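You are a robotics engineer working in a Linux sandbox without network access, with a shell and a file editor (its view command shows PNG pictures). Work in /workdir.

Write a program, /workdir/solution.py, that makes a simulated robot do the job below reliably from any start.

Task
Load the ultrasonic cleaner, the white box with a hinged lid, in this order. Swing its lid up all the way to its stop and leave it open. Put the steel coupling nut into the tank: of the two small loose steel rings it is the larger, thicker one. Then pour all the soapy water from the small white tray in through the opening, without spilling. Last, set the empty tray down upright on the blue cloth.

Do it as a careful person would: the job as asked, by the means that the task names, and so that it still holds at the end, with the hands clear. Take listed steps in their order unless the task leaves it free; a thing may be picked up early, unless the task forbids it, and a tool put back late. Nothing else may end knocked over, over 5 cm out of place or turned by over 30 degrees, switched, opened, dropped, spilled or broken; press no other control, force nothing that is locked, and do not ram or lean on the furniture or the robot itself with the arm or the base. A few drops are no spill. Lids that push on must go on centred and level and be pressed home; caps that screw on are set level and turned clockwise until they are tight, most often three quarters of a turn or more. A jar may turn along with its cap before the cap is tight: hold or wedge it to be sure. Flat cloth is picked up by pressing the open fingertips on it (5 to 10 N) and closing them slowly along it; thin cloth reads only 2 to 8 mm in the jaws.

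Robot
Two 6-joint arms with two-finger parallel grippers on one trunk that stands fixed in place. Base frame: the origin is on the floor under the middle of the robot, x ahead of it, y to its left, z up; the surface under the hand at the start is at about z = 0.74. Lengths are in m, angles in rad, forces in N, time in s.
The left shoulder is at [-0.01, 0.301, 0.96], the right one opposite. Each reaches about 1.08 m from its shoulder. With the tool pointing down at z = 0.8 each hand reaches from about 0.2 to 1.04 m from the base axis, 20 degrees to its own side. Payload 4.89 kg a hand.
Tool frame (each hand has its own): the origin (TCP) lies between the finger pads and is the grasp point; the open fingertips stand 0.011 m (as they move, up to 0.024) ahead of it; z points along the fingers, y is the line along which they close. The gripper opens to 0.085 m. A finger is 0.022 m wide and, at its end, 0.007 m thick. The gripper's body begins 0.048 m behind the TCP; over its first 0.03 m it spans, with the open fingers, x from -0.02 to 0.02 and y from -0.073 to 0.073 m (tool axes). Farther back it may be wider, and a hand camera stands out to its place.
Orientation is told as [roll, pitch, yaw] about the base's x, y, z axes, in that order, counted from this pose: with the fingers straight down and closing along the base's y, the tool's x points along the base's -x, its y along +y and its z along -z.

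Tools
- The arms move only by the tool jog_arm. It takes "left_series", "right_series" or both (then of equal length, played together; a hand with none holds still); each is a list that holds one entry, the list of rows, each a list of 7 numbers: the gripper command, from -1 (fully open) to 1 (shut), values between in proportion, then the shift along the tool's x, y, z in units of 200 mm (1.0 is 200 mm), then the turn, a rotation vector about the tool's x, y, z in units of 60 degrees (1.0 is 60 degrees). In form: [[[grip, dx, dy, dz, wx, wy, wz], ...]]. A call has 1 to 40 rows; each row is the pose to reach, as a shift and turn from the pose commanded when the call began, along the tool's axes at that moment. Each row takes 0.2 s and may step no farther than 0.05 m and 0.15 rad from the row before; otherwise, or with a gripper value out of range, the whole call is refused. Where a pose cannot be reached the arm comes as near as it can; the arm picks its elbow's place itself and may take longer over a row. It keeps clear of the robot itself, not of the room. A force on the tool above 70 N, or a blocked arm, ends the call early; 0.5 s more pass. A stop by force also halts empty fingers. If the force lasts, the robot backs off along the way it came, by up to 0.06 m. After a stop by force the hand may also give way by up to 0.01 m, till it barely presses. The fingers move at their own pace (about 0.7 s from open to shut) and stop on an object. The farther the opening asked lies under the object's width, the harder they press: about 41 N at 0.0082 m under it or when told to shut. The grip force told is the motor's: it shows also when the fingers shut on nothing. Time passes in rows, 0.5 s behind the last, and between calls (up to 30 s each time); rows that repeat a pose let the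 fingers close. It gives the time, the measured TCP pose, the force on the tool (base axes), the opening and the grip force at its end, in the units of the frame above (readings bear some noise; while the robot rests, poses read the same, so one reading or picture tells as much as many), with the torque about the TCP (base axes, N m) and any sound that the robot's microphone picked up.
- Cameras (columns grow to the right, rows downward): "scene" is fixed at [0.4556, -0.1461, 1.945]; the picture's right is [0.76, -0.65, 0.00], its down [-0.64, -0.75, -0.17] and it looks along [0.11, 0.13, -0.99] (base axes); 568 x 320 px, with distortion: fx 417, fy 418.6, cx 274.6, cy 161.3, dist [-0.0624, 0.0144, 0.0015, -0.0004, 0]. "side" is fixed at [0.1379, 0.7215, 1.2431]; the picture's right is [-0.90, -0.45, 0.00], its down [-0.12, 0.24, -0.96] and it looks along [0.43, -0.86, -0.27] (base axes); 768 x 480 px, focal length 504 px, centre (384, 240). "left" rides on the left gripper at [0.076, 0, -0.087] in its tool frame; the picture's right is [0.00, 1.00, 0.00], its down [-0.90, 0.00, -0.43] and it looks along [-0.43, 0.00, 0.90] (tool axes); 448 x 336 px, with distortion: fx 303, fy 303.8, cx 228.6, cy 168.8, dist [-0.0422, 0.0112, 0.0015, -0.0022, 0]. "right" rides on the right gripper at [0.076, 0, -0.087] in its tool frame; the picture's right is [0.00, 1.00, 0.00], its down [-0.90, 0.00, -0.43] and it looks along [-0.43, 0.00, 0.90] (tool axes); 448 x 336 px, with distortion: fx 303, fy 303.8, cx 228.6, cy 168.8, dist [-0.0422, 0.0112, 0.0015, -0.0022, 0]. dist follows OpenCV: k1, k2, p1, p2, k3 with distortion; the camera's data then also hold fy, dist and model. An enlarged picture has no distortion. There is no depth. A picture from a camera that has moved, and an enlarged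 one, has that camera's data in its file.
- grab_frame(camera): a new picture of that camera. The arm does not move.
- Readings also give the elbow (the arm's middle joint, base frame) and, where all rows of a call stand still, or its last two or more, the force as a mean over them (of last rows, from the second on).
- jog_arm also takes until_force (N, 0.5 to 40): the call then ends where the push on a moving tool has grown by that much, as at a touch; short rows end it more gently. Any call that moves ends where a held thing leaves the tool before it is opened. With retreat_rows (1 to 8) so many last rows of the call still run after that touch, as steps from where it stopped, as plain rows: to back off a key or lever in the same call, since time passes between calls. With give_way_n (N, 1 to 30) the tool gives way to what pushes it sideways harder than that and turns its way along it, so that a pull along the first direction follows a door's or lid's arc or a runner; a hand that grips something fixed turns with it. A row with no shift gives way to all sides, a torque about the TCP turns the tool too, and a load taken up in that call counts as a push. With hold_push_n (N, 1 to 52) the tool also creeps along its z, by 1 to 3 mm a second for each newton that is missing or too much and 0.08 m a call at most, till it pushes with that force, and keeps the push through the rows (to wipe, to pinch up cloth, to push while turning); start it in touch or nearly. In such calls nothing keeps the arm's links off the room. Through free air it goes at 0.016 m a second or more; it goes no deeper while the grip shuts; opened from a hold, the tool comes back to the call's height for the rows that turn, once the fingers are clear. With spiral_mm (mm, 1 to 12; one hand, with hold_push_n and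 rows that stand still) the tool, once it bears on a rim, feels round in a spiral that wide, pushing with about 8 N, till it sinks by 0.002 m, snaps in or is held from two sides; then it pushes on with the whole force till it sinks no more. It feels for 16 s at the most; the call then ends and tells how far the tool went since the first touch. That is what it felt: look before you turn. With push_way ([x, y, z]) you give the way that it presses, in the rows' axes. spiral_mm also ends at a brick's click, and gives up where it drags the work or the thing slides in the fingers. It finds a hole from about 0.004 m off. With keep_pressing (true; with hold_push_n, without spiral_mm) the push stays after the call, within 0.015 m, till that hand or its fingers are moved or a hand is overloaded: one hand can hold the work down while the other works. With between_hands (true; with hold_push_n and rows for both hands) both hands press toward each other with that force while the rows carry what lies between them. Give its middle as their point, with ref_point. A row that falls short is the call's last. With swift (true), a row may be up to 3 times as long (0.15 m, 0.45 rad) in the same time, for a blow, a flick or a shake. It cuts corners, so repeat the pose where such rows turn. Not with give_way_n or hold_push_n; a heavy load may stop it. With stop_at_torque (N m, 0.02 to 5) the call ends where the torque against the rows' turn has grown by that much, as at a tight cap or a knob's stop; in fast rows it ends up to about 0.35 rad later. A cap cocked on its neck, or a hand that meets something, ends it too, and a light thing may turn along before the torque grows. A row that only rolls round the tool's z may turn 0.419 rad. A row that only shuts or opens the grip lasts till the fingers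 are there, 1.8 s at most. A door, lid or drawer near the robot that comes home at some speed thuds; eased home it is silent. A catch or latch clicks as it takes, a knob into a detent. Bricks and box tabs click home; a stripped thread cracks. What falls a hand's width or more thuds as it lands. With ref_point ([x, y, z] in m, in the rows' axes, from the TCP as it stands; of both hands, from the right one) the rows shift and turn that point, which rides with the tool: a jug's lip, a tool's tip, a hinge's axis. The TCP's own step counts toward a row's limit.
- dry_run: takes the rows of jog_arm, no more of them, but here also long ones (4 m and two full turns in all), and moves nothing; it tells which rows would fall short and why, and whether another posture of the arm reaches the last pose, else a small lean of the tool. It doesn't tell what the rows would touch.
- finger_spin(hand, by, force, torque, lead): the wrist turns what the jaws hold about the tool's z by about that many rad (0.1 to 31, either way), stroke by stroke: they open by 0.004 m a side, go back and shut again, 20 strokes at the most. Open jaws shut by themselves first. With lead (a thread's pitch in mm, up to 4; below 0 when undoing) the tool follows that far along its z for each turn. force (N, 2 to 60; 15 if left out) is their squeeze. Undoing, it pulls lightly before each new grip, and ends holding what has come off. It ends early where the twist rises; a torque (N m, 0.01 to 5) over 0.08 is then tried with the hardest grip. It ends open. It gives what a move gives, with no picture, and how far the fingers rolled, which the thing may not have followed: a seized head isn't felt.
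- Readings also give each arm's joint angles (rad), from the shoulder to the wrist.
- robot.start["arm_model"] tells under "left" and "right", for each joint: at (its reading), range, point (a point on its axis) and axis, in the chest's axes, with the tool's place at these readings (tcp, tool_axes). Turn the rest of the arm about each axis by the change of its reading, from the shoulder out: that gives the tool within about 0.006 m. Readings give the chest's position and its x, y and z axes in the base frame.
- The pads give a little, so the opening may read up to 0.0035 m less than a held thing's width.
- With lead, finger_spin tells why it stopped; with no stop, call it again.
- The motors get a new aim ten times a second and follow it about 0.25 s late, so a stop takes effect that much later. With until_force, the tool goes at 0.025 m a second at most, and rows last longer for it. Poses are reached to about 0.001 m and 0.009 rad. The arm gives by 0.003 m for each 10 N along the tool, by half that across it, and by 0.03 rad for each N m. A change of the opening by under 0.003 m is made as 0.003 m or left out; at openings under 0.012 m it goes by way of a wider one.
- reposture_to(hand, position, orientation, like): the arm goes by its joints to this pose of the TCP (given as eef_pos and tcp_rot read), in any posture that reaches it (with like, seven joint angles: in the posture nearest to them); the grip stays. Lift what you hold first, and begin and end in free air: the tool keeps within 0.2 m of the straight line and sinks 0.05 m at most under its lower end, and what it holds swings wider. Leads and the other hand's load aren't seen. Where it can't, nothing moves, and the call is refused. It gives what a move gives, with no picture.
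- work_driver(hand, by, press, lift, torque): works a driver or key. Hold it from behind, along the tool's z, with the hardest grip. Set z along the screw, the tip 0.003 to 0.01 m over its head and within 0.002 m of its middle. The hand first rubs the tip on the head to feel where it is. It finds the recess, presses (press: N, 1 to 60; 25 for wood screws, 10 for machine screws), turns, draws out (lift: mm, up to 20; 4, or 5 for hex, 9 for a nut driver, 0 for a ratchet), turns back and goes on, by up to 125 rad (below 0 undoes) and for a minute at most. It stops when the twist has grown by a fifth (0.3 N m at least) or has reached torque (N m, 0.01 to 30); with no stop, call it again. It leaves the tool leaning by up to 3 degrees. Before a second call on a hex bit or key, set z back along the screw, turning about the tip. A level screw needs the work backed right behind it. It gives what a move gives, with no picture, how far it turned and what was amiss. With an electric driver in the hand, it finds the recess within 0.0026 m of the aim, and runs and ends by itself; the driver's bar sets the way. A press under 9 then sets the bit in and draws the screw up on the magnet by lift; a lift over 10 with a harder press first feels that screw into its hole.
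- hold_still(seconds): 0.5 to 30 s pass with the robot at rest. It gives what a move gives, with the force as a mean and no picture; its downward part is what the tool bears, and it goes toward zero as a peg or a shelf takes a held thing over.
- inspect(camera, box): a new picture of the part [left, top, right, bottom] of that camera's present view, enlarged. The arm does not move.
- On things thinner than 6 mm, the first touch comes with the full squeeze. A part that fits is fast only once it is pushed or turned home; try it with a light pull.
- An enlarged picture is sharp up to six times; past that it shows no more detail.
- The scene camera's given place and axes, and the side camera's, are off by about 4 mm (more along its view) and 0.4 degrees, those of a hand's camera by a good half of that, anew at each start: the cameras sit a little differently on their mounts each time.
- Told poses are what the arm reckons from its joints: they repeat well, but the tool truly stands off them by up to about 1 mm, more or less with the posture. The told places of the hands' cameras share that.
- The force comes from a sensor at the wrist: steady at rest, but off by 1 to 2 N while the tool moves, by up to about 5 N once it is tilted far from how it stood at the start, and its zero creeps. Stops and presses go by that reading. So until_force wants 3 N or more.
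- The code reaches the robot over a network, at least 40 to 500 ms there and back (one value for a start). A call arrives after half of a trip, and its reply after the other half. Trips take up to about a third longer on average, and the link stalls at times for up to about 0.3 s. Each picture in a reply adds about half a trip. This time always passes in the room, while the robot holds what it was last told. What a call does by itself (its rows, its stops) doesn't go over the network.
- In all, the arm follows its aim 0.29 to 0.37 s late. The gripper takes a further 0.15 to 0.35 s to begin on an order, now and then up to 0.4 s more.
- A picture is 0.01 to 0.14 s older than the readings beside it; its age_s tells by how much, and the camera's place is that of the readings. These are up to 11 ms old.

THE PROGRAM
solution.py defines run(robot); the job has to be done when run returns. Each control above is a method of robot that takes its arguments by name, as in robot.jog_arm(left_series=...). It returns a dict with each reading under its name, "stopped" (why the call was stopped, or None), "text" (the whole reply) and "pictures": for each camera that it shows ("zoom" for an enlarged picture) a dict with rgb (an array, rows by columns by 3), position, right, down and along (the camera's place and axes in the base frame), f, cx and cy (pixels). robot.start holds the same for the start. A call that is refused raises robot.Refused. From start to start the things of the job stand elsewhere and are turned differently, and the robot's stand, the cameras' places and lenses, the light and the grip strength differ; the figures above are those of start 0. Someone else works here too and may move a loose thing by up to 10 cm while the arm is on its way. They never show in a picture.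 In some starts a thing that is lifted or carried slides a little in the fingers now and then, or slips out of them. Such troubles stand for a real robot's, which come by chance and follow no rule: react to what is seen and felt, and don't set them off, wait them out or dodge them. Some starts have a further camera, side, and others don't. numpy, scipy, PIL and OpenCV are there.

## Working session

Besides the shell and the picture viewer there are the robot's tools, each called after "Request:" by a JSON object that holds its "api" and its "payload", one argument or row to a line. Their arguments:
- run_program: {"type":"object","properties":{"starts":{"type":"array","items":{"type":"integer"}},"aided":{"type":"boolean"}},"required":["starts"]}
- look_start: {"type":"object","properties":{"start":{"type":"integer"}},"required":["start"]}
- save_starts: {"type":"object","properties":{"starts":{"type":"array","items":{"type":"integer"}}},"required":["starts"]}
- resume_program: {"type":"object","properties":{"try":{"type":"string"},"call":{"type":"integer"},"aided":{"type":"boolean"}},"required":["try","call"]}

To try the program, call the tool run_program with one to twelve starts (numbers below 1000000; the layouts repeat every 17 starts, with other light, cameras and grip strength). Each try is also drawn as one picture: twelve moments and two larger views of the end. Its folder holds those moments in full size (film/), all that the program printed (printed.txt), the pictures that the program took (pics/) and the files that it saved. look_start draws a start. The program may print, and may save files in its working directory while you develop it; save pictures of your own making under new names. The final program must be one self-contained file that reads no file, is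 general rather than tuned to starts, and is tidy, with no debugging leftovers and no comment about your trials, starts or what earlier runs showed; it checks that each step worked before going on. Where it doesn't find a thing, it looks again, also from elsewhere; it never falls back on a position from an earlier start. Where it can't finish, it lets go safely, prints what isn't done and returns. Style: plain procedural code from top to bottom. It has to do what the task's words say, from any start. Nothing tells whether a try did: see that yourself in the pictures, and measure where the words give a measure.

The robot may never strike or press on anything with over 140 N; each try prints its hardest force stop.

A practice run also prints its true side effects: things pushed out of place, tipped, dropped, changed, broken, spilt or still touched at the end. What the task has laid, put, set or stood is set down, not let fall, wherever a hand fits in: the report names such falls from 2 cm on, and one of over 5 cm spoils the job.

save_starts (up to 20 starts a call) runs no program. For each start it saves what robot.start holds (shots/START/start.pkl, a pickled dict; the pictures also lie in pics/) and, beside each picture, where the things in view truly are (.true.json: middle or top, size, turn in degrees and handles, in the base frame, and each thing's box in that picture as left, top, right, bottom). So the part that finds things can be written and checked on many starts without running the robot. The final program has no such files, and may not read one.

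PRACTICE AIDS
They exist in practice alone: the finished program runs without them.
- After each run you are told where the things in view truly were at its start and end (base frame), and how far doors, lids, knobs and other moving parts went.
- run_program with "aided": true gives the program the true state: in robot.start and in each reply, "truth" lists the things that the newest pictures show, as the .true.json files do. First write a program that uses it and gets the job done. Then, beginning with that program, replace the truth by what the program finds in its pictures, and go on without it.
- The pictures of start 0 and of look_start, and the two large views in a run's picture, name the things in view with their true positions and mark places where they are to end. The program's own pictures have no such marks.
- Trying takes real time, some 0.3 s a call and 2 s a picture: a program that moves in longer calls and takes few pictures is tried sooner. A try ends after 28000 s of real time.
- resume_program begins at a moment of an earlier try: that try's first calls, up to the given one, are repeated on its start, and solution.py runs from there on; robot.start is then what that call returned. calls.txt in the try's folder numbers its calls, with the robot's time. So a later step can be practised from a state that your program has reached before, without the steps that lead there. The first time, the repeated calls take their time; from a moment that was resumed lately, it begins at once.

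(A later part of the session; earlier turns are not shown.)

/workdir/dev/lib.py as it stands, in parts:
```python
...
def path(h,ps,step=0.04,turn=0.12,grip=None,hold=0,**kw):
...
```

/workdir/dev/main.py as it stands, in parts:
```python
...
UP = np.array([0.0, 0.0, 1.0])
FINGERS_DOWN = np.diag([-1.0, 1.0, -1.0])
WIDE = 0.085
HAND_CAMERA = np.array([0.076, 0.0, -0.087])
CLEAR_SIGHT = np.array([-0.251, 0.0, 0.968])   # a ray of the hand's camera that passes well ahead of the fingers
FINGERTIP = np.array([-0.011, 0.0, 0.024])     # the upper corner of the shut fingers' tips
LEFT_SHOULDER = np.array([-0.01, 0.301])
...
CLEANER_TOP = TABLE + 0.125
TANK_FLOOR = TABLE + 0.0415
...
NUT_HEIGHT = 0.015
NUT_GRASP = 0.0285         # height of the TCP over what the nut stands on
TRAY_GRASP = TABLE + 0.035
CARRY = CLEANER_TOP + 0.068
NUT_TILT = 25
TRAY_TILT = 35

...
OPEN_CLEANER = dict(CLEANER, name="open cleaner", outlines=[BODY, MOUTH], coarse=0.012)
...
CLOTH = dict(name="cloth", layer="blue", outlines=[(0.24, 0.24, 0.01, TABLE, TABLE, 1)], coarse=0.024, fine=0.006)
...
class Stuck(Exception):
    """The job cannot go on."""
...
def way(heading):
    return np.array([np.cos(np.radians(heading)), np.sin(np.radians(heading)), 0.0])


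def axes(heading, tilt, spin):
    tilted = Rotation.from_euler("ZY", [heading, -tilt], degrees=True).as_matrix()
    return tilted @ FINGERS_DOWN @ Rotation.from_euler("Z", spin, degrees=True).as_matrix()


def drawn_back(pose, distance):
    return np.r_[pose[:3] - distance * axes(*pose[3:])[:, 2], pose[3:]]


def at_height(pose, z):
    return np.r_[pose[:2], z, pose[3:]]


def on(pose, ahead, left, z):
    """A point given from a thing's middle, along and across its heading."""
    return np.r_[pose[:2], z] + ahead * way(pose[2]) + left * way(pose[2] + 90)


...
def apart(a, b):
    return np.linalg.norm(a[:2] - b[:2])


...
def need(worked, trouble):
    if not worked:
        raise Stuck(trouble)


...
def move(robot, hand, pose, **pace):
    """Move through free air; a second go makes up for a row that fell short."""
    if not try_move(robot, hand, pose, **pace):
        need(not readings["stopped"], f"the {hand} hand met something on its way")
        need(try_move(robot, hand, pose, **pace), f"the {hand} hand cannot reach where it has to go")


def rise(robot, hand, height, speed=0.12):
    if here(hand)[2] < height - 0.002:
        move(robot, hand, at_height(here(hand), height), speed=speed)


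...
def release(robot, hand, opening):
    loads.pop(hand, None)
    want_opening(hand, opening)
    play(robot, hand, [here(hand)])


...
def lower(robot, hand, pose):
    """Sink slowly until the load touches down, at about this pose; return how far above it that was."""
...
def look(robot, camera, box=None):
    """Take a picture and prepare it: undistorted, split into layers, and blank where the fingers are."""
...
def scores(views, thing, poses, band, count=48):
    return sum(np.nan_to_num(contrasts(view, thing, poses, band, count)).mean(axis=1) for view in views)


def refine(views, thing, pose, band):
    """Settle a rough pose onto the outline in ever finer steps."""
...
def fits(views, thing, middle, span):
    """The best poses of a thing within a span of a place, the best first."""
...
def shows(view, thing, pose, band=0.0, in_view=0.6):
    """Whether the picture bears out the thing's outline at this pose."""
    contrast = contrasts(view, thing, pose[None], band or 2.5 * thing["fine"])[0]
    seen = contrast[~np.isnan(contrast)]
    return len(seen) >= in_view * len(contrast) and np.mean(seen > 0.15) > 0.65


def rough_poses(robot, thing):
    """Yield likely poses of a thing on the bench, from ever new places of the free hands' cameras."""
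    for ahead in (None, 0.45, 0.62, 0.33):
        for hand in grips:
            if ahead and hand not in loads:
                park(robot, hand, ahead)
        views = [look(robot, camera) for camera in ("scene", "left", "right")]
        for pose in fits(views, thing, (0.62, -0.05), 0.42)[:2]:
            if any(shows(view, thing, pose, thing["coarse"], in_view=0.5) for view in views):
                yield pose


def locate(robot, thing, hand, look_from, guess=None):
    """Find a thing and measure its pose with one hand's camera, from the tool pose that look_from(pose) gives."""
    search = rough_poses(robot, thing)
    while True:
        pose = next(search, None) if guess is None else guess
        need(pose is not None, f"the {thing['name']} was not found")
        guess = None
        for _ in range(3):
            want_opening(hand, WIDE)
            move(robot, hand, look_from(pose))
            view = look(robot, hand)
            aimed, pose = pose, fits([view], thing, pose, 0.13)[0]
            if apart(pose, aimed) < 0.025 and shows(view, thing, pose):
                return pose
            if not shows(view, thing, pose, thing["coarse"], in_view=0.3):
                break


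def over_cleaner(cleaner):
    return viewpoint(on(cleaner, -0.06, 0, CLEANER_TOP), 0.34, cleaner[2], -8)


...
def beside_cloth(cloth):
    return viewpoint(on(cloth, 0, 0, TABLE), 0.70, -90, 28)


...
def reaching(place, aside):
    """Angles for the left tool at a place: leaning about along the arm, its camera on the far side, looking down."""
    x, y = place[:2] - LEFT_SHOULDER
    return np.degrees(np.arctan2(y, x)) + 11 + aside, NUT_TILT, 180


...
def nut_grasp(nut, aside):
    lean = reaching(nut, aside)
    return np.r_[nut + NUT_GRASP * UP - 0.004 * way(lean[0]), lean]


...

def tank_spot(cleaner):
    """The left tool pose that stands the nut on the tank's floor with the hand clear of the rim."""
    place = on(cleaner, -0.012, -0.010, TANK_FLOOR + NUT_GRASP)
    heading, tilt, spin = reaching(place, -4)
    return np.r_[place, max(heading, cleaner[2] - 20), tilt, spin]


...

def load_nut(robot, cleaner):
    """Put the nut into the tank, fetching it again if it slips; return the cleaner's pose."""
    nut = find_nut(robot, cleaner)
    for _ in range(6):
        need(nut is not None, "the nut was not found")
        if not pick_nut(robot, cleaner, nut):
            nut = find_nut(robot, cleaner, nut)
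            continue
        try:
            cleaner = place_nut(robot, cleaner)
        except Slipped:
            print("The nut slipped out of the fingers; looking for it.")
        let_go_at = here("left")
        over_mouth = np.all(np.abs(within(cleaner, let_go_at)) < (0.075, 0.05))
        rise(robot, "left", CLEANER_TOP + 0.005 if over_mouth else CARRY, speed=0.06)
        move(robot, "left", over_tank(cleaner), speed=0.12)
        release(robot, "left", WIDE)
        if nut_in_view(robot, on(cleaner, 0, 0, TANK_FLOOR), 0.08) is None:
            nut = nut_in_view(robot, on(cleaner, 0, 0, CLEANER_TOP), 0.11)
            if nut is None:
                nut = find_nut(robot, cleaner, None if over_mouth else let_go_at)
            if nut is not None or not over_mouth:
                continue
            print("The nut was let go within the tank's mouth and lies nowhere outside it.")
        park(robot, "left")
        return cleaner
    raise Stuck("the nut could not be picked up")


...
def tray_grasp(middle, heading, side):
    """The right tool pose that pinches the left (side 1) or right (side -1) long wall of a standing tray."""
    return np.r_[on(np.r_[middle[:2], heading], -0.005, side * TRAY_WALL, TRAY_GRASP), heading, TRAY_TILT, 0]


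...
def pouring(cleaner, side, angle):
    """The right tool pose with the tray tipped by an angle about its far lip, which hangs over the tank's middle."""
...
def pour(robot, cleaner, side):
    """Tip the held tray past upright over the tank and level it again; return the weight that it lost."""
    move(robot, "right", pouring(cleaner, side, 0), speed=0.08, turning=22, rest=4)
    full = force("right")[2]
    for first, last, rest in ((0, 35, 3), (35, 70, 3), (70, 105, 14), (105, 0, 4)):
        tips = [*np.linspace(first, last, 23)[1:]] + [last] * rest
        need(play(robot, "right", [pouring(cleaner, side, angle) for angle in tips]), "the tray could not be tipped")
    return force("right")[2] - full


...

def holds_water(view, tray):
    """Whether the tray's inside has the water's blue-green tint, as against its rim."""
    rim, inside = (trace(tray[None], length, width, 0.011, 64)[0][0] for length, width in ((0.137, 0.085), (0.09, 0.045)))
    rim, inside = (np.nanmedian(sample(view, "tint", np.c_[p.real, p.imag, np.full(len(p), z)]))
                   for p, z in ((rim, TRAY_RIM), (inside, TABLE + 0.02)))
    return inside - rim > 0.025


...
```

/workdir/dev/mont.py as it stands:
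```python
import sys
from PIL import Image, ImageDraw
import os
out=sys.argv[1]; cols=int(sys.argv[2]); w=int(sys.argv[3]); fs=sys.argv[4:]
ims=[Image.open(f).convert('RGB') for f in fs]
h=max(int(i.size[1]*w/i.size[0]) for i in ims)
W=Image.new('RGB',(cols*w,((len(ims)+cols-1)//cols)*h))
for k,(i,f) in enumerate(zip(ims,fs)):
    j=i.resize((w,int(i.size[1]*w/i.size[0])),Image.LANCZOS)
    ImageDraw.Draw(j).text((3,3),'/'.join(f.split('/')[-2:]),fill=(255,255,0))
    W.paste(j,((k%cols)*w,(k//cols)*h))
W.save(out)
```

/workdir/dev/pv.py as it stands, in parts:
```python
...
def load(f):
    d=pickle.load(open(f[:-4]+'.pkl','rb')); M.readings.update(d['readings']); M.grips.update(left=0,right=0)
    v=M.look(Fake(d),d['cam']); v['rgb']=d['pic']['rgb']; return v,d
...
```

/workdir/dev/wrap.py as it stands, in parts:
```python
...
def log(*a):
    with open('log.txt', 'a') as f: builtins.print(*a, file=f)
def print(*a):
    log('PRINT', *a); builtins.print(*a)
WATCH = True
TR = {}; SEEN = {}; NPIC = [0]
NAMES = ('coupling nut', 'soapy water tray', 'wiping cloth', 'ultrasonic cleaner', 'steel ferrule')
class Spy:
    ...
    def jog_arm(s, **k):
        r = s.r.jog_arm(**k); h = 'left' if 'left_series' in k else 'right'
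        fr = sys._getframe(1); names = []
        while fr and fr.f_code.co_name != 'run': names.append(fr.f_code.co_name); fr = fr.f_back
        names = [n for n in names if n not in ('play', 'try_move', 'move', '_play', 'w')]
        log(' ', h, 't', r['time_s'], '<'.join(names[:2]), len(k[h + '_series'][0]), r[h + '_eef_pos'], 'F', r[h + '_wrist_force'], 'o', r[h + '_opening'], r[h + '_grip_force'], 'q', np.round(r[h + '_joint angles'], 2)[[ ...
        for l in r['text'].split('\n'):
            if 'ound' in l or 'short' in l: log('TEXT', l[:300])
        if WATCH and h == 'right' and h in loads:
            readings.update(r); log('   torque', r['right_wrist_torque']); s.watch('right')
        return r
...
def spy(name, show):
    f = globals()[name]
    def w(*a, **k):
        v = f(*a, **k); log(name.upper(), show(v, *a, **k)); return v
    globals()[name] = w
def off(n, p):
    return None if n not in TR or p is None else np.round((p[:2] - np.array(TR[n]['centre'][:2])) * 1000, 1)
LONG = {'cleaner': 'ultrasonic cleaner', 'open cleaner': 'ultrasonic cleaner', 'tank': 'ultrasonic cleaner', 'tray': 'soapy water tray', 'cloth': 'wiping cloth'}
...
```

Request:
{"api": "run_program", "payload": {
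  "starts": [102,111,117],
  "aided": true
}}

```text
start 102: the program ran to its end; ended at 203 s after 95 calls; force stops 0; side effects: none; picture: runs/014_start102/film.png
truly, at the start (base frame, m): ultrasonic cleaner lid middle [0.762, -0.196, 0.867], turned to -0.0 degrees (shut 0.0, open 100.0); coupling nut middle [0.898, 0.042, 0.748], turned -90.0 degrees; ultrasonic cleaner middle [0.771, -0.194, 0.802], turned -92.0 degrees; soapy water tray middle [0.554, -0.184, 0.761], turned 5.0 degrees; wiping cloth middle [0.417, 0.098, 0.741], its own corners [[0.295, 0.224, 0.741], [0.29, -0.015, 0.741], [0.531, -0.022, 0.741], [0.536, 0.217, 0.741]], 100% lying open
truly, at the end (base frame, m): ultrasonic cleaner lid middle [0.895, -0.199, 0.981], turned to 100.0 degrees (shut 0.0, open 100.0); coupling nut middle [0.759, -0.207, 0.789], turned -106.0 degrees; ultrasonic cleaner middle [0.771, -0.194, 0.802], turned -92.0 degrees; soapy water tray middle [0.417, 0.103, 0.762], turned 60.0 degrees; wiping cloth middle [0.417, 0.098, 0.741], its own corners [[0.295, 0.224, 0.741], [0.29, -0.015, 0.741], [0.531, -0.022, 0.741], [0.536, 0.217, 0.741]], 100% lying open; front organiser lid middle [0.697, 0.477, 0.896], turned to -0.0 degrees (shut 0.0, open 100.0); lid middle [0.59, 0.56, 0.829], turned -90.0 degrees
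truly, parts that move: ultrasonic cleaner lid turns from 0 (shut) to 100 (open) degrees: -0 at the start, -0 to 100 on the way, 100 at the end; front organiser lid turns from 0 (shut) to 100 (open) degrees: -0 at the start, -0 to -0 on the way, -0 at the end; lower rod holder bolt turns from 0 (shut) to 360 (open) degrees: 0 at the start, 0 to 0 on the way, 0 at the end; lower rod holder slides from 0 (shut) to 170 (open) mm: 0 at the start, 0 to 0 on the way, 0 at the end; ultrasonic cleaner start key slides from 0 (shut) to 2 (open) mm: -0 at the start, -0 to -0 on the way, -0 at the end; spare valve knob turns from 0 (shut) to 180 (open) degrees: -0 at the start, -0 to -0 on the way, -0 at the end; dewar bail turns from -152 (shut) to 152 (open) degrees: 150.3 at the start, 150.3 to 150.3 on the way, 150.3 at the end; second organiser lid turns from 0 (shut) to 100 (open) degrees: -0 at the start, -0 to -0 on the way, -0 at the end
Done: the lid is up, the nut and the water are in the tank, and the tray stands on the cloth.

start 111: the program ran to its end; ended at 241 s after 113 calls; force stops 0; side effects: none; picture: runs/014_start111/film.png
truly, at the start (base frame, m): ultrasonic cleaner lid middle [0.762, -0.196, 0.867], turned to -0.0 degrees (shut 0.0, open 100.0); coupling nut middle [0.898, 0.042, 0.748], turned -90.0 degrees; ultrasonic cleaner middle [0.771, -0.194, 0.802], turned -92.0 degrees; soapy water tray middle [0.549, -0.213, 0.761], turned 150.0 degrees; wiping cloth middle [0.417, 0.098, 0.741], its own corners [[0.295, 0.224, 0.741], [0.29, -0.015, 0.741], [0.531, -0.022, 0.741], [0.536, 0.217, 0.741]], 100% lying open
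truly, at the end (base frame, m): ultrasonic cleaner lid middle [0.895, -0.199, 0.981], turned to 100.0 degrees (shut 0.0, open 100.0); coupling nut middle [0.759, -0.207, 0.789], turned -15.0 degrees; ultrasonic cleaner middle [0.771, -0.194, 0.802], turned -92.0 degrees; soapy water tray middle [0.43, 0.098, 0.762], turned 169.0 degrees; wiping cloth middle [0.417, 0.098, 0.741], its own corners [[0.295, 0.224, 0.741], [0.29, -0.015, 0.741], [0.531, -0.022, 0.741], [0.536, 0.217, 0.741]], 100% lying open; front organiser lid middle [0.697, 0.477, 0.896], turned to -0.0 degrees (shut 0.0, open 100.0); lid middle [0.59, 0.56, 0.829], turned -90.0 degrees
truly, parts that move: ultrasonic cleaner lid turns from 0 (shut) to 100 (open) degrees: -0 at the start, -0 to 100 on the way, 100 at the end; front organiser lid turns from 0 (shut) to 100 (open) degrees: -0 at the start, -0 to -0 on the way, -0 at the end; lower rod holder bolt turns from 0 (shut) to 360 (open) degrees: 0 at the start, 0 to 0 on the way, 0 at the end; lower rod holder slides from 0 (shut) to 170 (open) mm: 0 at the start, 0 to 0 on the way, 0 at the end; ultrasonic cleaner start key slides from 0 (shut) to 2 (open) mm: -0 at the start, -0 to -0 on the way, -0 at the end; upper rod holder bolt turns from 0 (shut) to 360 (open) degrees: 0 at the start, 0 to 0 on the way, 0 at the end; dewar bail turns from -152 (shut) to 152 (open) degrees: 150.3 at the start, 150.3 to 150.3 on the way, 150.3 at the end; second organiser lid turns from 0 (shut) to 100 (open) degrees: -0 at the start, -0 to -0 on the way, -0 at the end
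The nut slipped out of the fingers; looking for it.
Done: the lid is up, the nut and the water are in the tank, and the tray stands on the cloth.

start 117: the program ran to its end; ended at 204 s after 93 calls; force stops 0; side effects: none; picture: runs/014_start117/film.png
truly, at the start (base frame, m): ultrasonic cleaner lid middle [0.762, -0.196, 0.867], turned to -0.0 degrees (shut 0.0, open 100.0); coupling nut middle [0.898, 0.042, 0.748], turned -90.0 degrees; ultrasonic cleaner middle [0.771, -0.194, 0.802], turned -92.0 degrees; soapy water tray middle [0.546, -0.177, 0.761], turned -105.0 degrees; wiping cloth middle [0.417, 0.098, 0.741], its own corners [[0.295, 0.224, 0.741], [0.29, -0.015, 0.741], [0.531, -0.022, 0.741], [0.536, 0.217, 0.741]], 100% lying open
truly, at the end (base frame, m): ultrasonic cleaner lid middle [0.895, -0.199, 0.981], turned to 100.0 degrees (shut 0.0, open 100.0); coupling nut middle [0.761, -0.206, 0.789], turned -106.0 degrees; ultrasonic cleaner middle [0.771, -0.194, 0.802], turned -92.0 degrees; soapy water tray middle [0.416, 0.103, 0.762], turned -120.0 degrees; wiping cloth middle [0.417, 0.098, 0.741], its own corners [[0.295, 0.224, 0.741], [0.29, -0.015, 0.741], [0.531, -0.022, 0.741], [0.536, 0.217, 0.741]], 100% lying open; front organiser lid middle [0.697, 0.477, 0.896], turned to -0.0 degrees (shut 0.0, open 100.0); lid middle [0.59, 0.56, 0.829], turned -90.0 degrees
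truly, parts that move: ultrasonic cleaner lid turns from 0 (shut) to 100 (open) degrees: -0 at the start, -0 to 100 on the way, 100 at the end; front organiser lid turns from 0 (shut) to 100 (open) degrees: -0 at the start, -0 to -0 on the way, -0 at the end; lower rod holder bolt turns from 0 (shut) to 360 (open) degrees: 0 at the start, 0 to 0 on the way, 0 at the end; lower rod holder slides from 0 (shut) to 170 (open) mm: 0 at the start, 0 to 0 on the way, 0 at the end; ultrasonic cleaner start key slides from 0 (shut) to 2 (open) mm: -0 at the start, -0 to -0 on the way, -0 at the end; upper rod holder bolt turns from 0 (shut) to 360 (open) degrees: 0 at the start, 0 to 0 on the way, 0 at the end; spare valve knob turns from 0 (shut) to 180 (open) degrees: -0 at the start, -0 to -0 on the way, -0 at the end; dewar bail turns from -152 (shut) to 152 (open) degrees: 150.3 at the start, 150.3 to 150.3 on the way, 150.3 at the end
Done: the lid is up, the nut and the water are in the tank, and the tray stands on the cloth.
```

```bash
cd /workdir && for s in 102 111 117; do echo == $s; grep -E "INHAND|MOVED|LOWER|TAKE|PRINT|STOP" runs/014_start$s/log.txt | cut -c1-150; done; grep -h PIC runs/014_start111/log.txt | tail -18 | tr '\n' ' '
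```

```text
== 102
TAKE True
INHAND coupling nut [-6.5  0.8 19.5] -107.0 180
  left t 95.7 lower<place_nut 26 [0.7576, -0.2066, 0.81] F [0.3, 0.1, 1.5] o 0.0332 28.0 q [ 0.61  1.12  0.87  2.41  1.67 -2.93] STOP stopped in row 2
LOWER 0.0
MOVED coupling nut [ 0.705 -0.189  0.947] [ 0.759 -0.207  0.789] -106.0 180
TAKE True
INHAND soapy water tray [ -0.5 -42.3  16.6] 5.0 0
INHAND soapy water tray [ -0.1 -41.7  17.1] 5.0 1
INHAND soapy water tray [  1.6 -42.1  20.6] 88.0 1
INHAND soapy water tray [  2.1 -43.1  19.9] 88.0 35
INHAND soapy water tray [  2.5 -42.8  19.7] 88.0 69
INHAND soapy water tray [  2.2 -42.   19.5] -91.0 105
INHAND soapy water tray [  1.8 -42.5  20.1] 88.0 0
INHAND soapy water tray [  1.9 -42.6  20.2] 88.0 0
INHAND soapy water tray [  5.7 -42.3  25.3] 60.0 1
INHAND soapy water tray [  5.7 -42.3  25.3] 60.0 1
INHAND soapy water tray [  5.7 -42.3  25.3] 60.0 1
INHAND soapy water tray [  5.6 -42.   25.2] 60.0 1
  right t 190.9 lower<set_on_cloth 21 [0.3768, 0.1165, 0.7879] F [0.8, 1.8, 5.4] o 0.0027 24.0 q [ 0.76  0.64  2.17  3.39  1.41 -0.24] STOP stopped in
INHAND soapy water tray [  5.4 -41.9  25.3] 60.0 1
LOWER 0.0129
PRINT Done: the lid is up, the nut and the water are in the tank, and the tray stands on the cloth.
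== 111
TAKE True
  left t 89.8 place_nut<load_nut 10 [0.821, 0.0494, 0.9277] F [0.0, 0.4, -0.1] o 0.0 24.1 q [ 0.32  0.76  1.24  2.42  1.67 -2.92] STOP stopped in row 
PRINT The nut slipped out of the fingers; looking for it.
MOVED coupling nut [0.898 0.042 0.748] [0.799 0.071 0.748] 9.0 180
MOVED steel ferrule [0.855 0.047 0.744] [0.845 0.031 0.744] -112.0 0
TAKE True
INHAND coupling nut [-5.5  0.6 20.8] -13.0 179
  left t 130.6 lower<place_nut 27 [0.7566, -0.2046, 0.8105] F [-0.6, 1.0, 1.5] o 0.0328 31.0 q [ 0.61  1.11  0.88  2.41  1.67 -2.92] STOP stopped in r
LOWER 0.0005
MOVED coupling nut [ 0.704 -0.187  0.947] [ 0.759 -0.207  0.789] -15.0 180
TAKE True
INHAND soapy water tray [-2.3 42.8 18. ] 150.0 0
INHAND soapy water tray [-2.1 42.5 19. ] 150.0 0
INHAND soapy water tray [ 0.2 41.8 21.9] 89.0 0
INHAND soapy water tray [ 0.4 42.  21.8] 88.0 35
INHAND soapy water tray [ 0.4 42.2 21.6] 88.0 70
INHAND soapy water tray [ 0.4 42.4 22.5] -92.0 105
INHAND soapy water tray [-3.5 42.6 25.7] 89.0 2
INHAND soapy water tray [-3.5 42.6 25.7] 89.0 2
INHAND soapy water tray [-3.1 43.1 26. ] 170.0 2
INHAND soapy water tray [-3.1 43.1 26. ] 170.0 2
INHAND soapy water tray [-3.1 43.1 26. ] 170.0 2
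INHAND soapy water tray [-3.5 42.9 25.8] 170.0 3
  right t 228.7 lower<set_on_cloth 21 [0.4068, 0.0592, 0.785] F [-1.1, -1.0, 4.3] o 0.0027 26.1 q [0.92 0.63 2.03 2.97 2.1  1.01] STOP stopped in row 
INHAND soapy water tray [-3.3 42.3 25.5] 170.0 2
LOWER 0.01
MOVED soapy water tray [0.431 0.098 0.766] [0.43  0.098 0.762] 169.0 0
PRINT Done: the lid is up, the nut and the water are in the tank, and the tray stands on the cloth.
== 117
TAKE True
INHAND coupling nut [-5.8  0.6 21.1] -106.0 180
  left t 94.3 lower<place_nut 27 [0.7569, -0.2045, 0.8104] F [-0.3, -2.5, 0.3] o 0.0333 23.5 q [ 0.61  1.11  0.89  2.43  1.67 -2.93] STOP stopped in r
LOWER 0.0004
MOVED coupling nut [ 0.708 -0.186  0.945] [ 0.761 -0.206  0.789] -106.0 180
TAKE True
INHAND soapy water tray [  2.8 -42.8  16.2] -104.0 1
INHAND soapy water tray [  3.2 -43.   15.8] -104.0 1
INHAND soapy water tray [  5.3 -42.1  18.9] -91.0 1
INHAND soapy water tray [  4.8 -42.7  18.2] -91.0 34
INHAND soapy water tray [  4.3 -42.9  18.3] -90.0 69
INHAND soapy water tray [  4.5 -42.9  18.5] 89.0 104
INHAND soapy water tray [  4.6 -42.7  19. ] -91.0 1
INHAND soapy water tray [  4.5 -42.7  19.1] -91.0 1
INHAND soapy water tray [ 10.3 -42.6  27.3] -120.0 3
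INHAND soapy water tray [ 10.3 -42.6  27.3] -120.0 3
INHAND soapy water tray [ 10.3 -42.6  27.3] -120.0 3
INHAND soapy water tray [ 10.7 -42.5  26.5] -120.0 3
  right t 191.6 lower<set_on_cloth 22 [0.3768, 0.1196, 0.7935] F [0.8, -0.2, 6.2] o 0.0032 19.6 q [ 0.76  0.63  2.16  3.38  1.41 -0.24] STOP stopped i
INHAND soapy water tray [ 10.5 -42.5  26.4] -120.0 3
LOWER 0.0185
MOVED soapy water tray [0.417 0.104 0.766] [0.416 0.103 0.762] -120.0 0
PRINT Done: the lid is up, the nut and the water are in the tank, and the tray stands on the cloth.
PIC p029_right locate PIC p030_right pick_tray PIC p031_right pick_tray PIC p032_right watch PIC p033_right watch PIC p034_right watch PIC p035_right watch PIC p036_right watch PIC p037_right watch PIC p038_right watch PIC p039_left locate PIC p040_right watch PIC p041_left set_on_cloth PIC p042_scene set_on_cloth PIC p043_right watch PIC p044_right watch PIC p045_right locate PIC p046_right empty_tray 
```

```bash
cd /workdir && cat runs/012_start102/printed.txt | head; python - <<'EOF'
import re, glob, json, numpy as np
for d in sorted(glob.glob('runs/01[23]_*'), key=lambda d: int(d.split('start')[1])):
    s = int(d.split('start')[1]); 
    T = {}
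    for f in glob.glob('shots/%d/pics/*.true.json' % (s % 17)):
        j = json.load(open(f)); 
        for t in (j if isinstance(j, list) else j.get('things', j)): T[t['name']] = t
    L = open(d + '/log.txt').read()
    def P(pat): return [np.array([float(x) for x in m.split()])[:2] for m in re.findall(pat, L)]
    tr = P(r'SHOWS tray True band 0.00[03] .*?pose \[(.*?)\]')[:2]
    nu = P(r"RINGS 0.0(?:05|10) 0.740 \[\(\S+ '\[(.*?)\]")[:3]
    cl = P(r'SHOWS (?:open )?cleaner True band 0.00[05] .*?pose \[(.*?)\]')[:3]
    f = lambda ps, n, o=0: ' '.join('%3.0f,%3.0f' % tuple((p - T[n]['centre'][:2]) * 1000 + [0, o]) + ' |' for p in ps)
    print(s, 'tray', f(tr, 'soapy water tray'), 'nut', f(nu, 'coupling nut'), 'cleaner', f(cl, 'ultrasonic cleaner', 2))
EOF
```

```text
Done: the lid is up, the nut and the water are in the tank, and the tray stands on the cloth.
102 tray  -3, -4 |  -7, -3 | nut   3,  0 |   2, -1 |   1,  0 | cleaner  -4, -3 |  -4, -3 |   0, -0 |
103 tray   1, -3 |  -1, -4 | nut  -2,  5 |   0,  4 |   0,  4 | cleaner  -3, -3 |  -3, -2 |  -3,  7 |
104 tray  -1, -1 |  -6, -3 | nut   2, -1 |   2, -1 |   2, -1 | cleaner  -4,  1 |  -3, -0 |   1,  3 |
105 tray   3,  2 |   3,  4 | nut   0,  3 |   1,  3 |   1,  3 | cleaner   0, -3 |   0, -3 |  -1,  4 |
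106 tray   3,  0 |   3,  2 | nut   0,  2 |   0,  1 |   0,  0 | cleaner  -1, -2 |  -1, -2 |  -1,  3 |
107 tray  -3,  0 |  -5, -3 | nut   0, -1 |   1, -1 |   0, -2 | cleaner  -6,  4 |  -2,  2 |  -1, -0 |
108 tray   0, -1 |   1, -1 | nut   0, -2 |  -1, -1 |  -1, -3 | cleaner  -1,  1 |  -1, -0 |  -1, -1 |
109 tray  -1, -2 |  -1, -1 | nut  -2,  1 |   0,  0 |   2,  0 | cleaner  -3, -0 |  -1, -0 |   1, -4 |
110 tray  -3, -2 |  -9, -5 | nut  -1, -1 |  -2, -2 |  -2, -2 | cleaner  -6, -0 |  -4, -1 |  -3, -0 |
111 tray  -4,  2 |  -9,  4 | nut   5,  0 |   1,  0 |   0,  2 | cleaner  -6, -0 |  -6, -0 |  -1, -0 |
112 tray  -1,  0 |  -5,  1 | nut   1,  5 |   2,  4 |   2,  3 | cleaner  -3,  1 |  -2,  1 |   1,  4 |
113 tray  -1,  2 |  -1,  3 | nut   0, -1 |   1, -1 |   2, -2 | cleaner  -1, -0 |  -1, -0 |  -1,  1 |
114 tray   2, -2 |   0, -3 | nut  -3,  1 |  -1,  2 |  -1,  2 | cleaner  -2, -1 |  -1, -1 |  -5,  4 |
115 tray  -2,  2 |  -6,  4 | nut   2,  0 |   1,  0 |   0,  1 | cleaner  -4,  1 |  -4,  1 |   0,  2 |
116 tray  -3,  0 |  -3,  0 | nut  -3,  0 |  -1, -1 |  -1, -1 | cleaner  -2,  3 |  -3,  3 |  -6, -2 |
117 tray  -2, -1 |  -1, -1 | nut   1,  1 |   1,  1 |   0,  1 | cleaner  -1,  2 |  -3,  1 |  -1,  2 |
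118 tray   3, -1 |   1, -5 | nut  -2, -1 |  -2,  0 |  -4,  0 | cleaner  -1, -0 |  -1, -1 |  -3,  2 |
```

```bash
cd /workdir && python - <<'EOF'
import glob, json, numpy as np
T = {}
for f in glob.glob('shots/0/pics/*.true.json'):
    j = json.load(open(f))
    for t in (j if isinstance(j, list) else j.get('things', j)): T[t['name']] = t
for n, t in T.items(): print(n, t.get('centre'), t.get('size'), t.get('yaw'))
EOF
python dev/mont.py /tmp/m.png 3 448 runs/014_start111/p007_left.png runs/014_start111/p009_left.png runs/014_start111/p039_left.png runs/014_start111/p034_right.png runs/014_start111/p033_right.png runs/014_start111/p044_right.png
```

```text
ultrasonic cleaner lid [0.762, -0.196, 0.867] None None
coupling nut [0.898, 0.042, 0.748] [0.034, 0.032, 0.015] -90.0
ultrasonic cleaner [0.771, -0.194, 0.802] [0.2, 0.25, 0.125] -92.0
soapy water tray [0.554, -0.184, 0.761] [0.14, 0.088, 0.042] 5.0
wiping cloth [0.417, 0.098, 0.741] None None
```

View /tmp/m.png

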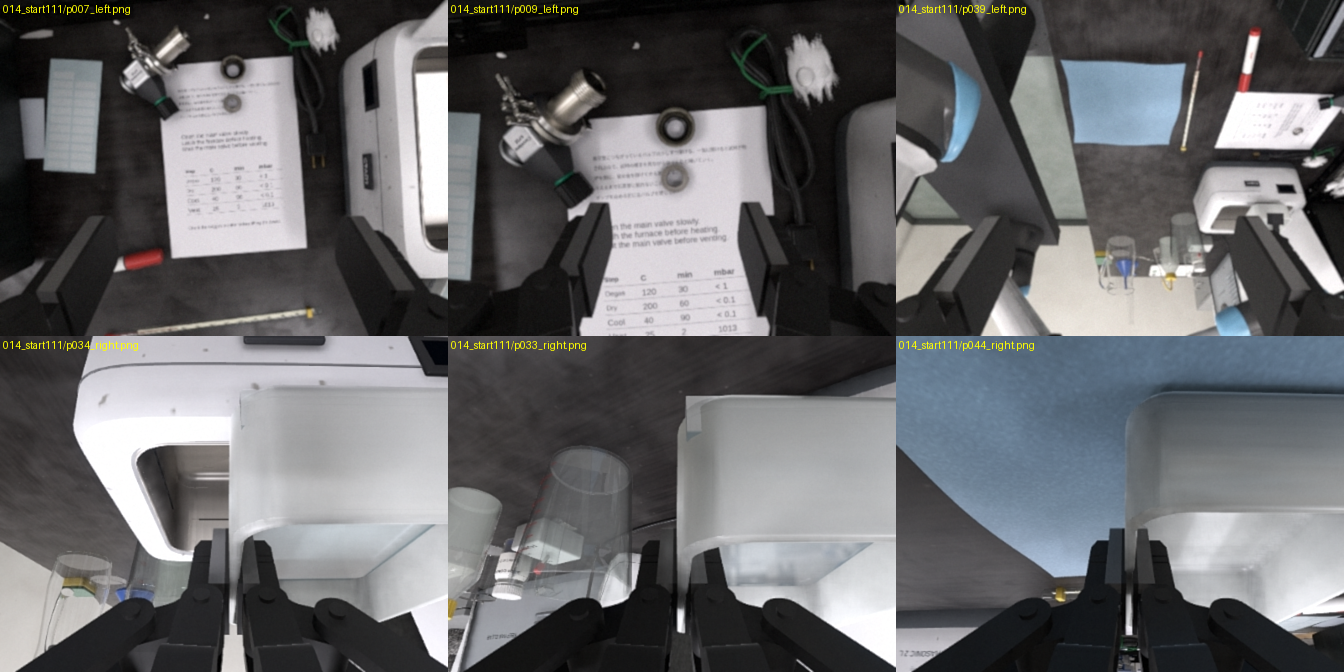

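```bash
cd /workdir && cp dev/main.py dev/main_v1.py && cat /tmp/k.py; cat dev/kin.py
```

```text
import sys; sys.path.insert(0,'/workdir/dev')
import main as M, kin, numpy as np
np.set_printoptions(suppress=True,linewidth=200)
def chain(h,poses,tags):
    q=None; prev=np.array([0.45,0.38 if h=='left' else -0.38,1.24,0,0,0])
    for p,t in zip(poses,tags):
        for s in np.linspace(0,1,8):
            x=prev+s*(p-prev); q,e,_=kin.ik(h,x[:3],M.axes(*x[3:]),q)
        print('  %-12s'%t,p.round(2),'err %.3f'%e,q.round(2)[[0,1,3,4,5,6]]); prev=p
for c in ([0.721,-0.146,-1.5],[0.821,-0.146,-1.5],[0.821,-0.246,-1.5]):
    c=np.array(c); print(c)
    cl=c+[-0.354,0.294,0]
    chain('left',[M.beside_cloth(cl),M.beside_cloth(cl+[-0.07,0.07,0]),M.viewpoint(M.on(cl,0,0,0.74),0.7,-105,28)],['cloth','cloth moved','-105'])
    sp=[M.on(c,a,l,0.74) for a,l in ((0.08, 0.25), (-0.10, 0.25), (0.08, 0.36), (-0.26, 0.05), (-0.26, 0.35), (0.12, 0.21),(0,0.05))]
    nut=M.on(c,0.121,0.241,0.74)
    chain('left',[M.viewpoint(s,0.42,*M.reaching(s,0)) for s in sp]+[M.drawn_back(M.nut_grasp(nut,0),0.15),M.nut_grasp(nut,0),M.nut_grasp(nut+[0.05,0,0],0),M.nut_grasp(nut,30),M.over_tank(c),M.tank_spot(c)],['spot']*7+['nut back','nut','nut+5','nut30','overtank','tank'])
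import numpy as np, pickle
from scipy.spatial.transform import Rotation as Rot
from scipy.optimize import least_squares
st=pickle.load(open('/workdir/shots/0/start.pkl','rb')); M=st['arm_model']; C=np.array(st['chest position'])
R0=np.diag([-1.0,1.0,-1.0])
def ori(roll=0,pitch=0,yaw=0): return Rot.from_euler('xyz',[roll,pitch,yaw],degrees=True).as_matrix()@R0
def fk(h,q):
    m=M[h]; R=np.eye(3); t=np.zeros(3); pts=[]; axs=[]
    for i in range(7):
        p=np.array(m['point'][i]); a=np.array(m['axis'][i],float)
        pts.append(R@p+t+C); axs.append(R@a)
        if not a.any(): continue
        Ri=Rot.from_rotvec(a/np.linalg.norm(a)*(q[i]-m['at'][i])).as_matrix()
        t=t+R@(p-Ri@p); R=R@Ri
    return R@np.array(m['tcp'])+t+C, R@np.array(m['tool_axes']).T, np.array(pts), np.array(axs)
def ik(h,p,R,q0=None):
    q=np.array(M[h]['at'] if q0 is None else q0,float)
    lo,hi=np.array(M[h]['range']).T
    for it in range(200):
        P,Q,pts,axs=fk(h,q)
        e=np.r_[p-P,Rot.from_matrix(R@Q.T).as_rotvec()*0.3]
        if np.linalg.norm(e)<1e-5: break
        J=np.vstack([np.cross(axs,P-pts).T,axs.T*0.3])
        dq=J.T@np.linalg.solve(J@J.T+1e-4*np.eye(6),e)
        dq*=min(1,0.2/np.abs(dq).max())
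        q=np.clip(q+dq,lo,hi)
    return q,np.linalg.norm(e),pts
def rep(h,p,R,q0=None,tag=''):
    q,e,pts=ik(h,np.array(p,float),R,q0)
    print(tag,h,np.round(p,3),'err %.4f'%e,'q',np.round(q,2),'elbow',np.round(pts[3],2),'w1',np.round(pts[4],2),'w2',np.round(pts[5],2))
    return q
```

```bash
cd /workdir && python - <<'EOF'
s = open('dev/main.py').read()
def rep(a, b):
    global s
    assert s.count(a) == 1, (s.count(a), a)
    s = s.replace(a, b)
rep("NUT_GRASP = 0.0285         # height of the TCP over what the nut stands on\n", "")
rep("NUT_TILT = 25\n", "")
rep("FINGERTIP = np.array([-0.011, 0.0, 0.024])     # the upper corner of the shut fingers' tips",
    "FINGERTIP = np.array([-0.011, 0.0, 0.024])     # the corner of the fingertips that is farthest from the camera")
rep("""    return np.degrees(np.arctan2(y, x)) + 11 + aside, NUT_TILT, 180
""", """    return np.degrees(np.arctan2(y, x)) + 11 + aside, np.interp(np.hypot(x, y), (0.97, 1.12), (25, 50)), 180
""")
rep("""    lean = reaching(nut, aside)
    return np.r_[nut + NUT_GRASP * UP - 0.004 * way(lean[0]), lean]
""", """    \"\"\"The left tool pose with the fingertips astride a standing nut, just clear of what it stands on.\"\"\"
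    lean = reaching(nut, aside)
    return np.r_[nut + 0.002 * UP - 0.004 * way(lean[0]) - axes(*lean) @ FINGERTIP, lean]
""")
a = s.index("def tank_spot(cleaner):"); b = s.index("def load_nut(")
s = s[:a] + '''def tank_spot(cleaner, left=0.0):
    """The left tool pose that stands the nut on the tank's floor with the hand clear of the rim."""
    spot = nut_grasp(on(cleaner, -0.008, left - 0.011, TANK_FLOOR), -4)
    spot[3] = max(spot[3], cleaner[2] - 20)
    return spot


def over_tank(cleaner):
    return drawn_back(at_height(tank_spot(cleaner), CLEANER_TOP - 0.015), 0.13)


def place_nut(robot, cleaner):
    """Carry the held nut over the tank, lower it until it touches the floor and let go; return the cleaner's pose."""
    rise(robot, "left", CARRY, speed=0.15)
    for left in (0.0, 0.005, -0.005):
        cleaner = carry_over(robot, "left", OPEN_CLEANER, cleaner, over_tank)
        view = look(robot, "left")
        seen = refine([view], OPEN_CLEANER, cleaner, 0.012)
        if shows(view, OPEN_CLEANER, seen, 0.005, in_view=0.3):
            cleaner = (cleaner + seen) / 2 if apart(seen, cleaner) < 0.012 else seen
        spot = tank_spot(cleaner, left)
        move(robot, "left", at_height(spot, CLEANER_TOP - 0.01), speed=0.1)
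        if lower(robot, "left", spot) < 0.015:
            release(robot, "left", 0.040)
            return cleaner
        rise(robot, "left", CLEANER_TOP + 0.005, speed=0.05)
    raise Stuck("the nut could not be lowered into the tank")


''' + s[b:]
rep('''def over_cleaner(cleaner):''', '''def carry_over(robot, hand, thing, pose, hover, **pace):
    """Carry a load to the tool pose hover(pose), following the thing if it has been moved; return the thing's pose."""
    for _ in range(4):
        move(robot, hand, hover(pose), rest=4, **pace)
        seen = fits([look(robot, camera) for camera in CAMERAS], thing, pose, 0.13)[0]
        if apart(seen, pose) < 0.02:
            return pose
        pose = seen
    raise Stuck(f"the {thing['name']} is not where it was seen")


def over_cleaner(cleaner):''')
rep('''for camera in ("scene", "left", "right")]''', '''for camera in CAMERAS]''')
rep('''WIDE = 0.085\n''', '''WIDE = 0.085\nCAMERAS = ("scene", "left", "right")\n''')
rep('''    move(robot, "right", pouring(cleaner, side, 0), speed=0.08, turning=22, rest=4)
    full''', '''    cleaner = carry_over(robot, "right", OPEN_CLEANER, cleaner, lambda seen: pouring(seen, side, 0),
                         speed=0.08, turning=22)
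    full''')
a = s.index("    for _ in range(3):\n        spot = tray_grasp(cloth, heading, side)"); b = s.index("def holds_water(")
s = s[:a] + '''    cloth = carry_over(robot, "right", CLOTH, cloth, lambda seen: at_height(tray_grasp(seen, heading, side), CARRY),
                       speed=0.15, turning=30)
    spot = tray_grasp(cloth, heading, side)
    move(robot, "right", at_height(spot, TRAY_GRASP + 0.035), speed=0.1)
    need(lower(robot, "right", spot) < 0.03, "something is in the tray's way on the cloth")
    release(robot, "right", 0.035)
    rise(robot, "right", CARRY, speed=0.1)
    return np.r_[cloth[:2], heading], cloth


''' + s[b:]
rep("0.70, -90, 28)", "0.70, -78, 28)")
open('dev/main.py', 'w').write(s)
EOF
cat > /tmp/k.py <<'EOF'
import sys; sys.path.insert(0,'/workdir/dev')
import main as M, kin, numpy as np
np.set_printoptions(suppress=True,linewidth=200)
def chain(h,poses,tags):
    q=None; prev=np.array([0.45,0.38 if h=='left' else -0.38,1.24,0,0,0])
    for p,t in zip(poses,tags):
        for s in np.linspace(0,1,8):
            x=prev+s*(p-prev); q,e,_=kin.ik(h,x[:3],M.axes(*x[3:]),q)
        print('  %-12s'%t,p.round(2),'err %.3f'%e,q.round(2)[[0,1,3,4,5,6]]); prev=p
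for c in ([0.721,-0.146,-1.5],[0.821,-0.246,-1.5]):
    c=np.array(c); print(c)
    cl=c+[-0.354,0.294,0]
    chain('left',[M.beside_cloth(cl),M.beside_cloth(cl+[-0.07,0.07,0])],['cloth','cloth moved'])
    nut=M.on(c,0.121,0.241,0.74); P=[];T=[]
    for d,a in (((0,0),0),((0.05,0),0),((0.1,0),0),((0.07,-0.07),0),((0,-0.09),30),((0,-0.09),60)):
        g=M.nut_grasp(nut+[*d,0],a); P+=[M.drawn_back(g,0.15),g,M.at_height(g,M.CARRY)]; T+=['back','nut %s %d'%(d,a),'lift']
    chain('left',P+[M.over_tank(c),M.tank_spot(c),M.at_height(M.tank_spot(c),0.87)],T+['overtank','tank','rise'])
EOF
python /tmp/k.py | awk 'NR<4 || NR>22'
```

```text
[ 0.721 -0.146 -1.5  ]
  cloth        [  0.29   0.51   1.21 -78.    28.     0.  ] err 0.000 [-1.25 -0.5   1.72  0.78  1.33 -2.66]
  cloth moved  [  0.22   0.58   1.21 -78.    28.     0.  ] err 0.000 [-1.56 -0.46  1.68  0.74  1.47 -2.94]
  tank         [  0.71  -0.15   0.81 -21.5   25.   180.  ] err 0.000 [ 0.6   0.95  1.22  2.59  1.66 -2.94]
  rise         [  0.71  -0.15   0.87 -21.5   25.   180.  ] err 0.000 [ 0.6   0.87  1.2   2.49  1.66 -2.94]
[ 0.821 -0.246 -1.5  ]
  cloth        [  0.39   0.41   1.21 -78.    28.     0.  ] err 0.000 [-0.73 -0.44  1.73  1.03  1.15 -2.15]
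  cloth moved  [  0.32   0.48   1.21 -78.    28.     0.  ] err 0.000 [-1.09 -0.5   1.72  0.83  1.27 -2.51]
  back         [  0.86   0.     0.9   -6.89  31.16 180.  ] err 0.000 [ 0.36  0.92  1.09  2.54  1.7  -2.93]
  nut (0, 0) 0 [  0.94  -0.01   0.77  -6.89  31.16 180.  ] err 0.000 [ 0.34  1.28  0.71  2.52  1.69 -2.95]
  lift         [  0.94  -0.01   0.93  -6.89  31.16 180.  ] err 0.000 [ 0.34  1.1   0.63  2.27  1.69 -2.95]
  back         [  0.89   0.     0.88  -6.05  39.1  180.  ] err 0.000 [ 0.36  0.99  1.07  2.72  1.73 -2.94]
  nut (0.05, 0) 0 [  0.99  -0.01   0.77  -6.05  39.1  180.  ] err 0.000 [ 0.33  1.42  0.49  2.58  1.71 -2.96]
  lift         [  0.99  -0.01   0.93  -6.05  39.1  180.  ] err 0.000 [ 0.33  1.23  0.46  2.35  1.71 -2.96]
  back         [  0.92   0.     0.87  -5.29  47.09 180.  ] err 0.000 [ 0.36  1.09  1.01  2.9   1.76 -2.96]
  nut (0.1, 0) 0 [  1.03  -0.01   0.77  -5.29  47.09 180.  ] err 0.144 [ 0.33  1.68  0.03  2.51  1.74 -2.98]
  lift         [  1.03  -0.01   0.93  -5.29  47.09 180.  ] err 0.065 [ 0.32  1.52  0.03  2.27  1.74 -2.98]
  back         [  0.9   -0.06   0.87  -9.25  46.   180.  ] err 0.000 [ 0.43  1.1   0.97  2.85  1.76 -2.95]
  nut (0.07, -0.07) 0 [  1.    -0.08   0.77  -9.25  46.   180.  ] err 0.082 [ 0.39  1.79  0.03  2.37  1.73 -2.98]
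  lift         [  1.    -0.08   0.93  -9.25  46.   180.  ] err 0.152 [ 0.4   1.49  0.03  2.26  1.74 -2.98]
  back         [  0.86  -0.13   0.89  18.38  36.35 180.  ] err 0.000 [ 0.58  1.22  0.51  2.16  2.05 -2.35]
  nut (0, -0.09) 30 [  0.94  -0.1    0.77  18.38  36.35 180.  ] err 0.122 [ 0.51  1.74  0.03  1.95  2.02 -2.43]
  lift         [  0.94  -0.1    0.93  18.38  36.35 180.  ] err 0.229 [ 0.51  1.54  0.03  1.73  2.02 -2.43]
  back         [  0.88  -0.17   0.89  48.38  36.35 180.  ] err 0.506 [ 0.63  1.75  0.03  0.92  2.2  -1.72]
  nut (0, -0.09) 60 [  0.94  -0.11   0.77  48.38  36.35 180.  ] err 0.443 [ 0.54  1.85  0.03  1.28  2.19 -1.82]
  lift         [  0.94  -0.11   0.93  48.38  36.35 180.  ] err 0.539 [ 0.54  1.72  0.03  0.88  2.19 -1.83]
  overtank     [  0.75  -0.23   0.96 -21.5   29.   180.  ] err 0.000 [ 0.65  0.99  0.75  2.23  1.7  -2.9 ]
  tank         [  0.81  -0.25   0.81 -21.5   29.   180.  ] err 0.000 [ 0.63  1.35  0.41  2.26  1.69 -2.92]
  rise         [  0.81  -0.25   0.87 -21.5   29.   180.  ] err 0.000 [ 0.63  1.3   0.37  2.16  1.69 -2.92]
```

```bash
cd /workdir && python - <<'EOF'
s = open('dev/wrap.py').read()
s = s.replace("WATCH = True\n", "import random\nWATCH = False; DROPS = [0]; FAKE = []\n")
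s = s.replace("""        r = s.r.jog_arm(**k); h = 'left' if 'left_series' in k else 'right'
""", """        h = 'left' if 'left_series' in k else 'right'
        rows = k[h + '_series'][0]
        if DROPS[0] and h == 'left' and h in loads and len(rows) > 6 and 'until_force' not in k and random.random() < 0.6:
            DROPS[0] -= 1; n = random.randrange(0, len(rows) - 5); rows = [list(x) for x in rows[:n + 4]]
            for x in rows[n:]: x[0] = -0.1
            r = s.r.jog_arm(left_series=[rows]); log('DROP', n, r['left_eef_pos'])
            k = dict(left_series=[[[1, 0, 0, 0, 0, 0, 0]] * 3])
        r = s.r.jog_arm(**k)
""")
s += '''
def show_fits(v, views, thing, middle, span):
    sc = np.array([scores([w], thing, v[:2], thing['coarse'] / 2) for w in views])
    return '%s n%d from %s best %s %s second %s %s off %s' % (thing['name'], len(views), np.round(middle[:2], 3), v[0], sc[:, 0].round(2), v[1][:2], sc[:, 1].round(2), off(LONG[thing['name']], v[0]))
spy('fits', show_fits)
'''
open('dev/wrap.py', 'w').write(s)
EOF
cat > dev/mk.sh <<'EOF'
#!/bin/bash
cd /workdir; cat dev/main.py dev/wrap.py > solution.py; printf '%s\n' "$@" >> solution.py; python -c "import solution"
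EOF
chmod +x dev/mk.sh; dev/mk.sh "DROPS[0] = 4"
```

```text
(no output)
```

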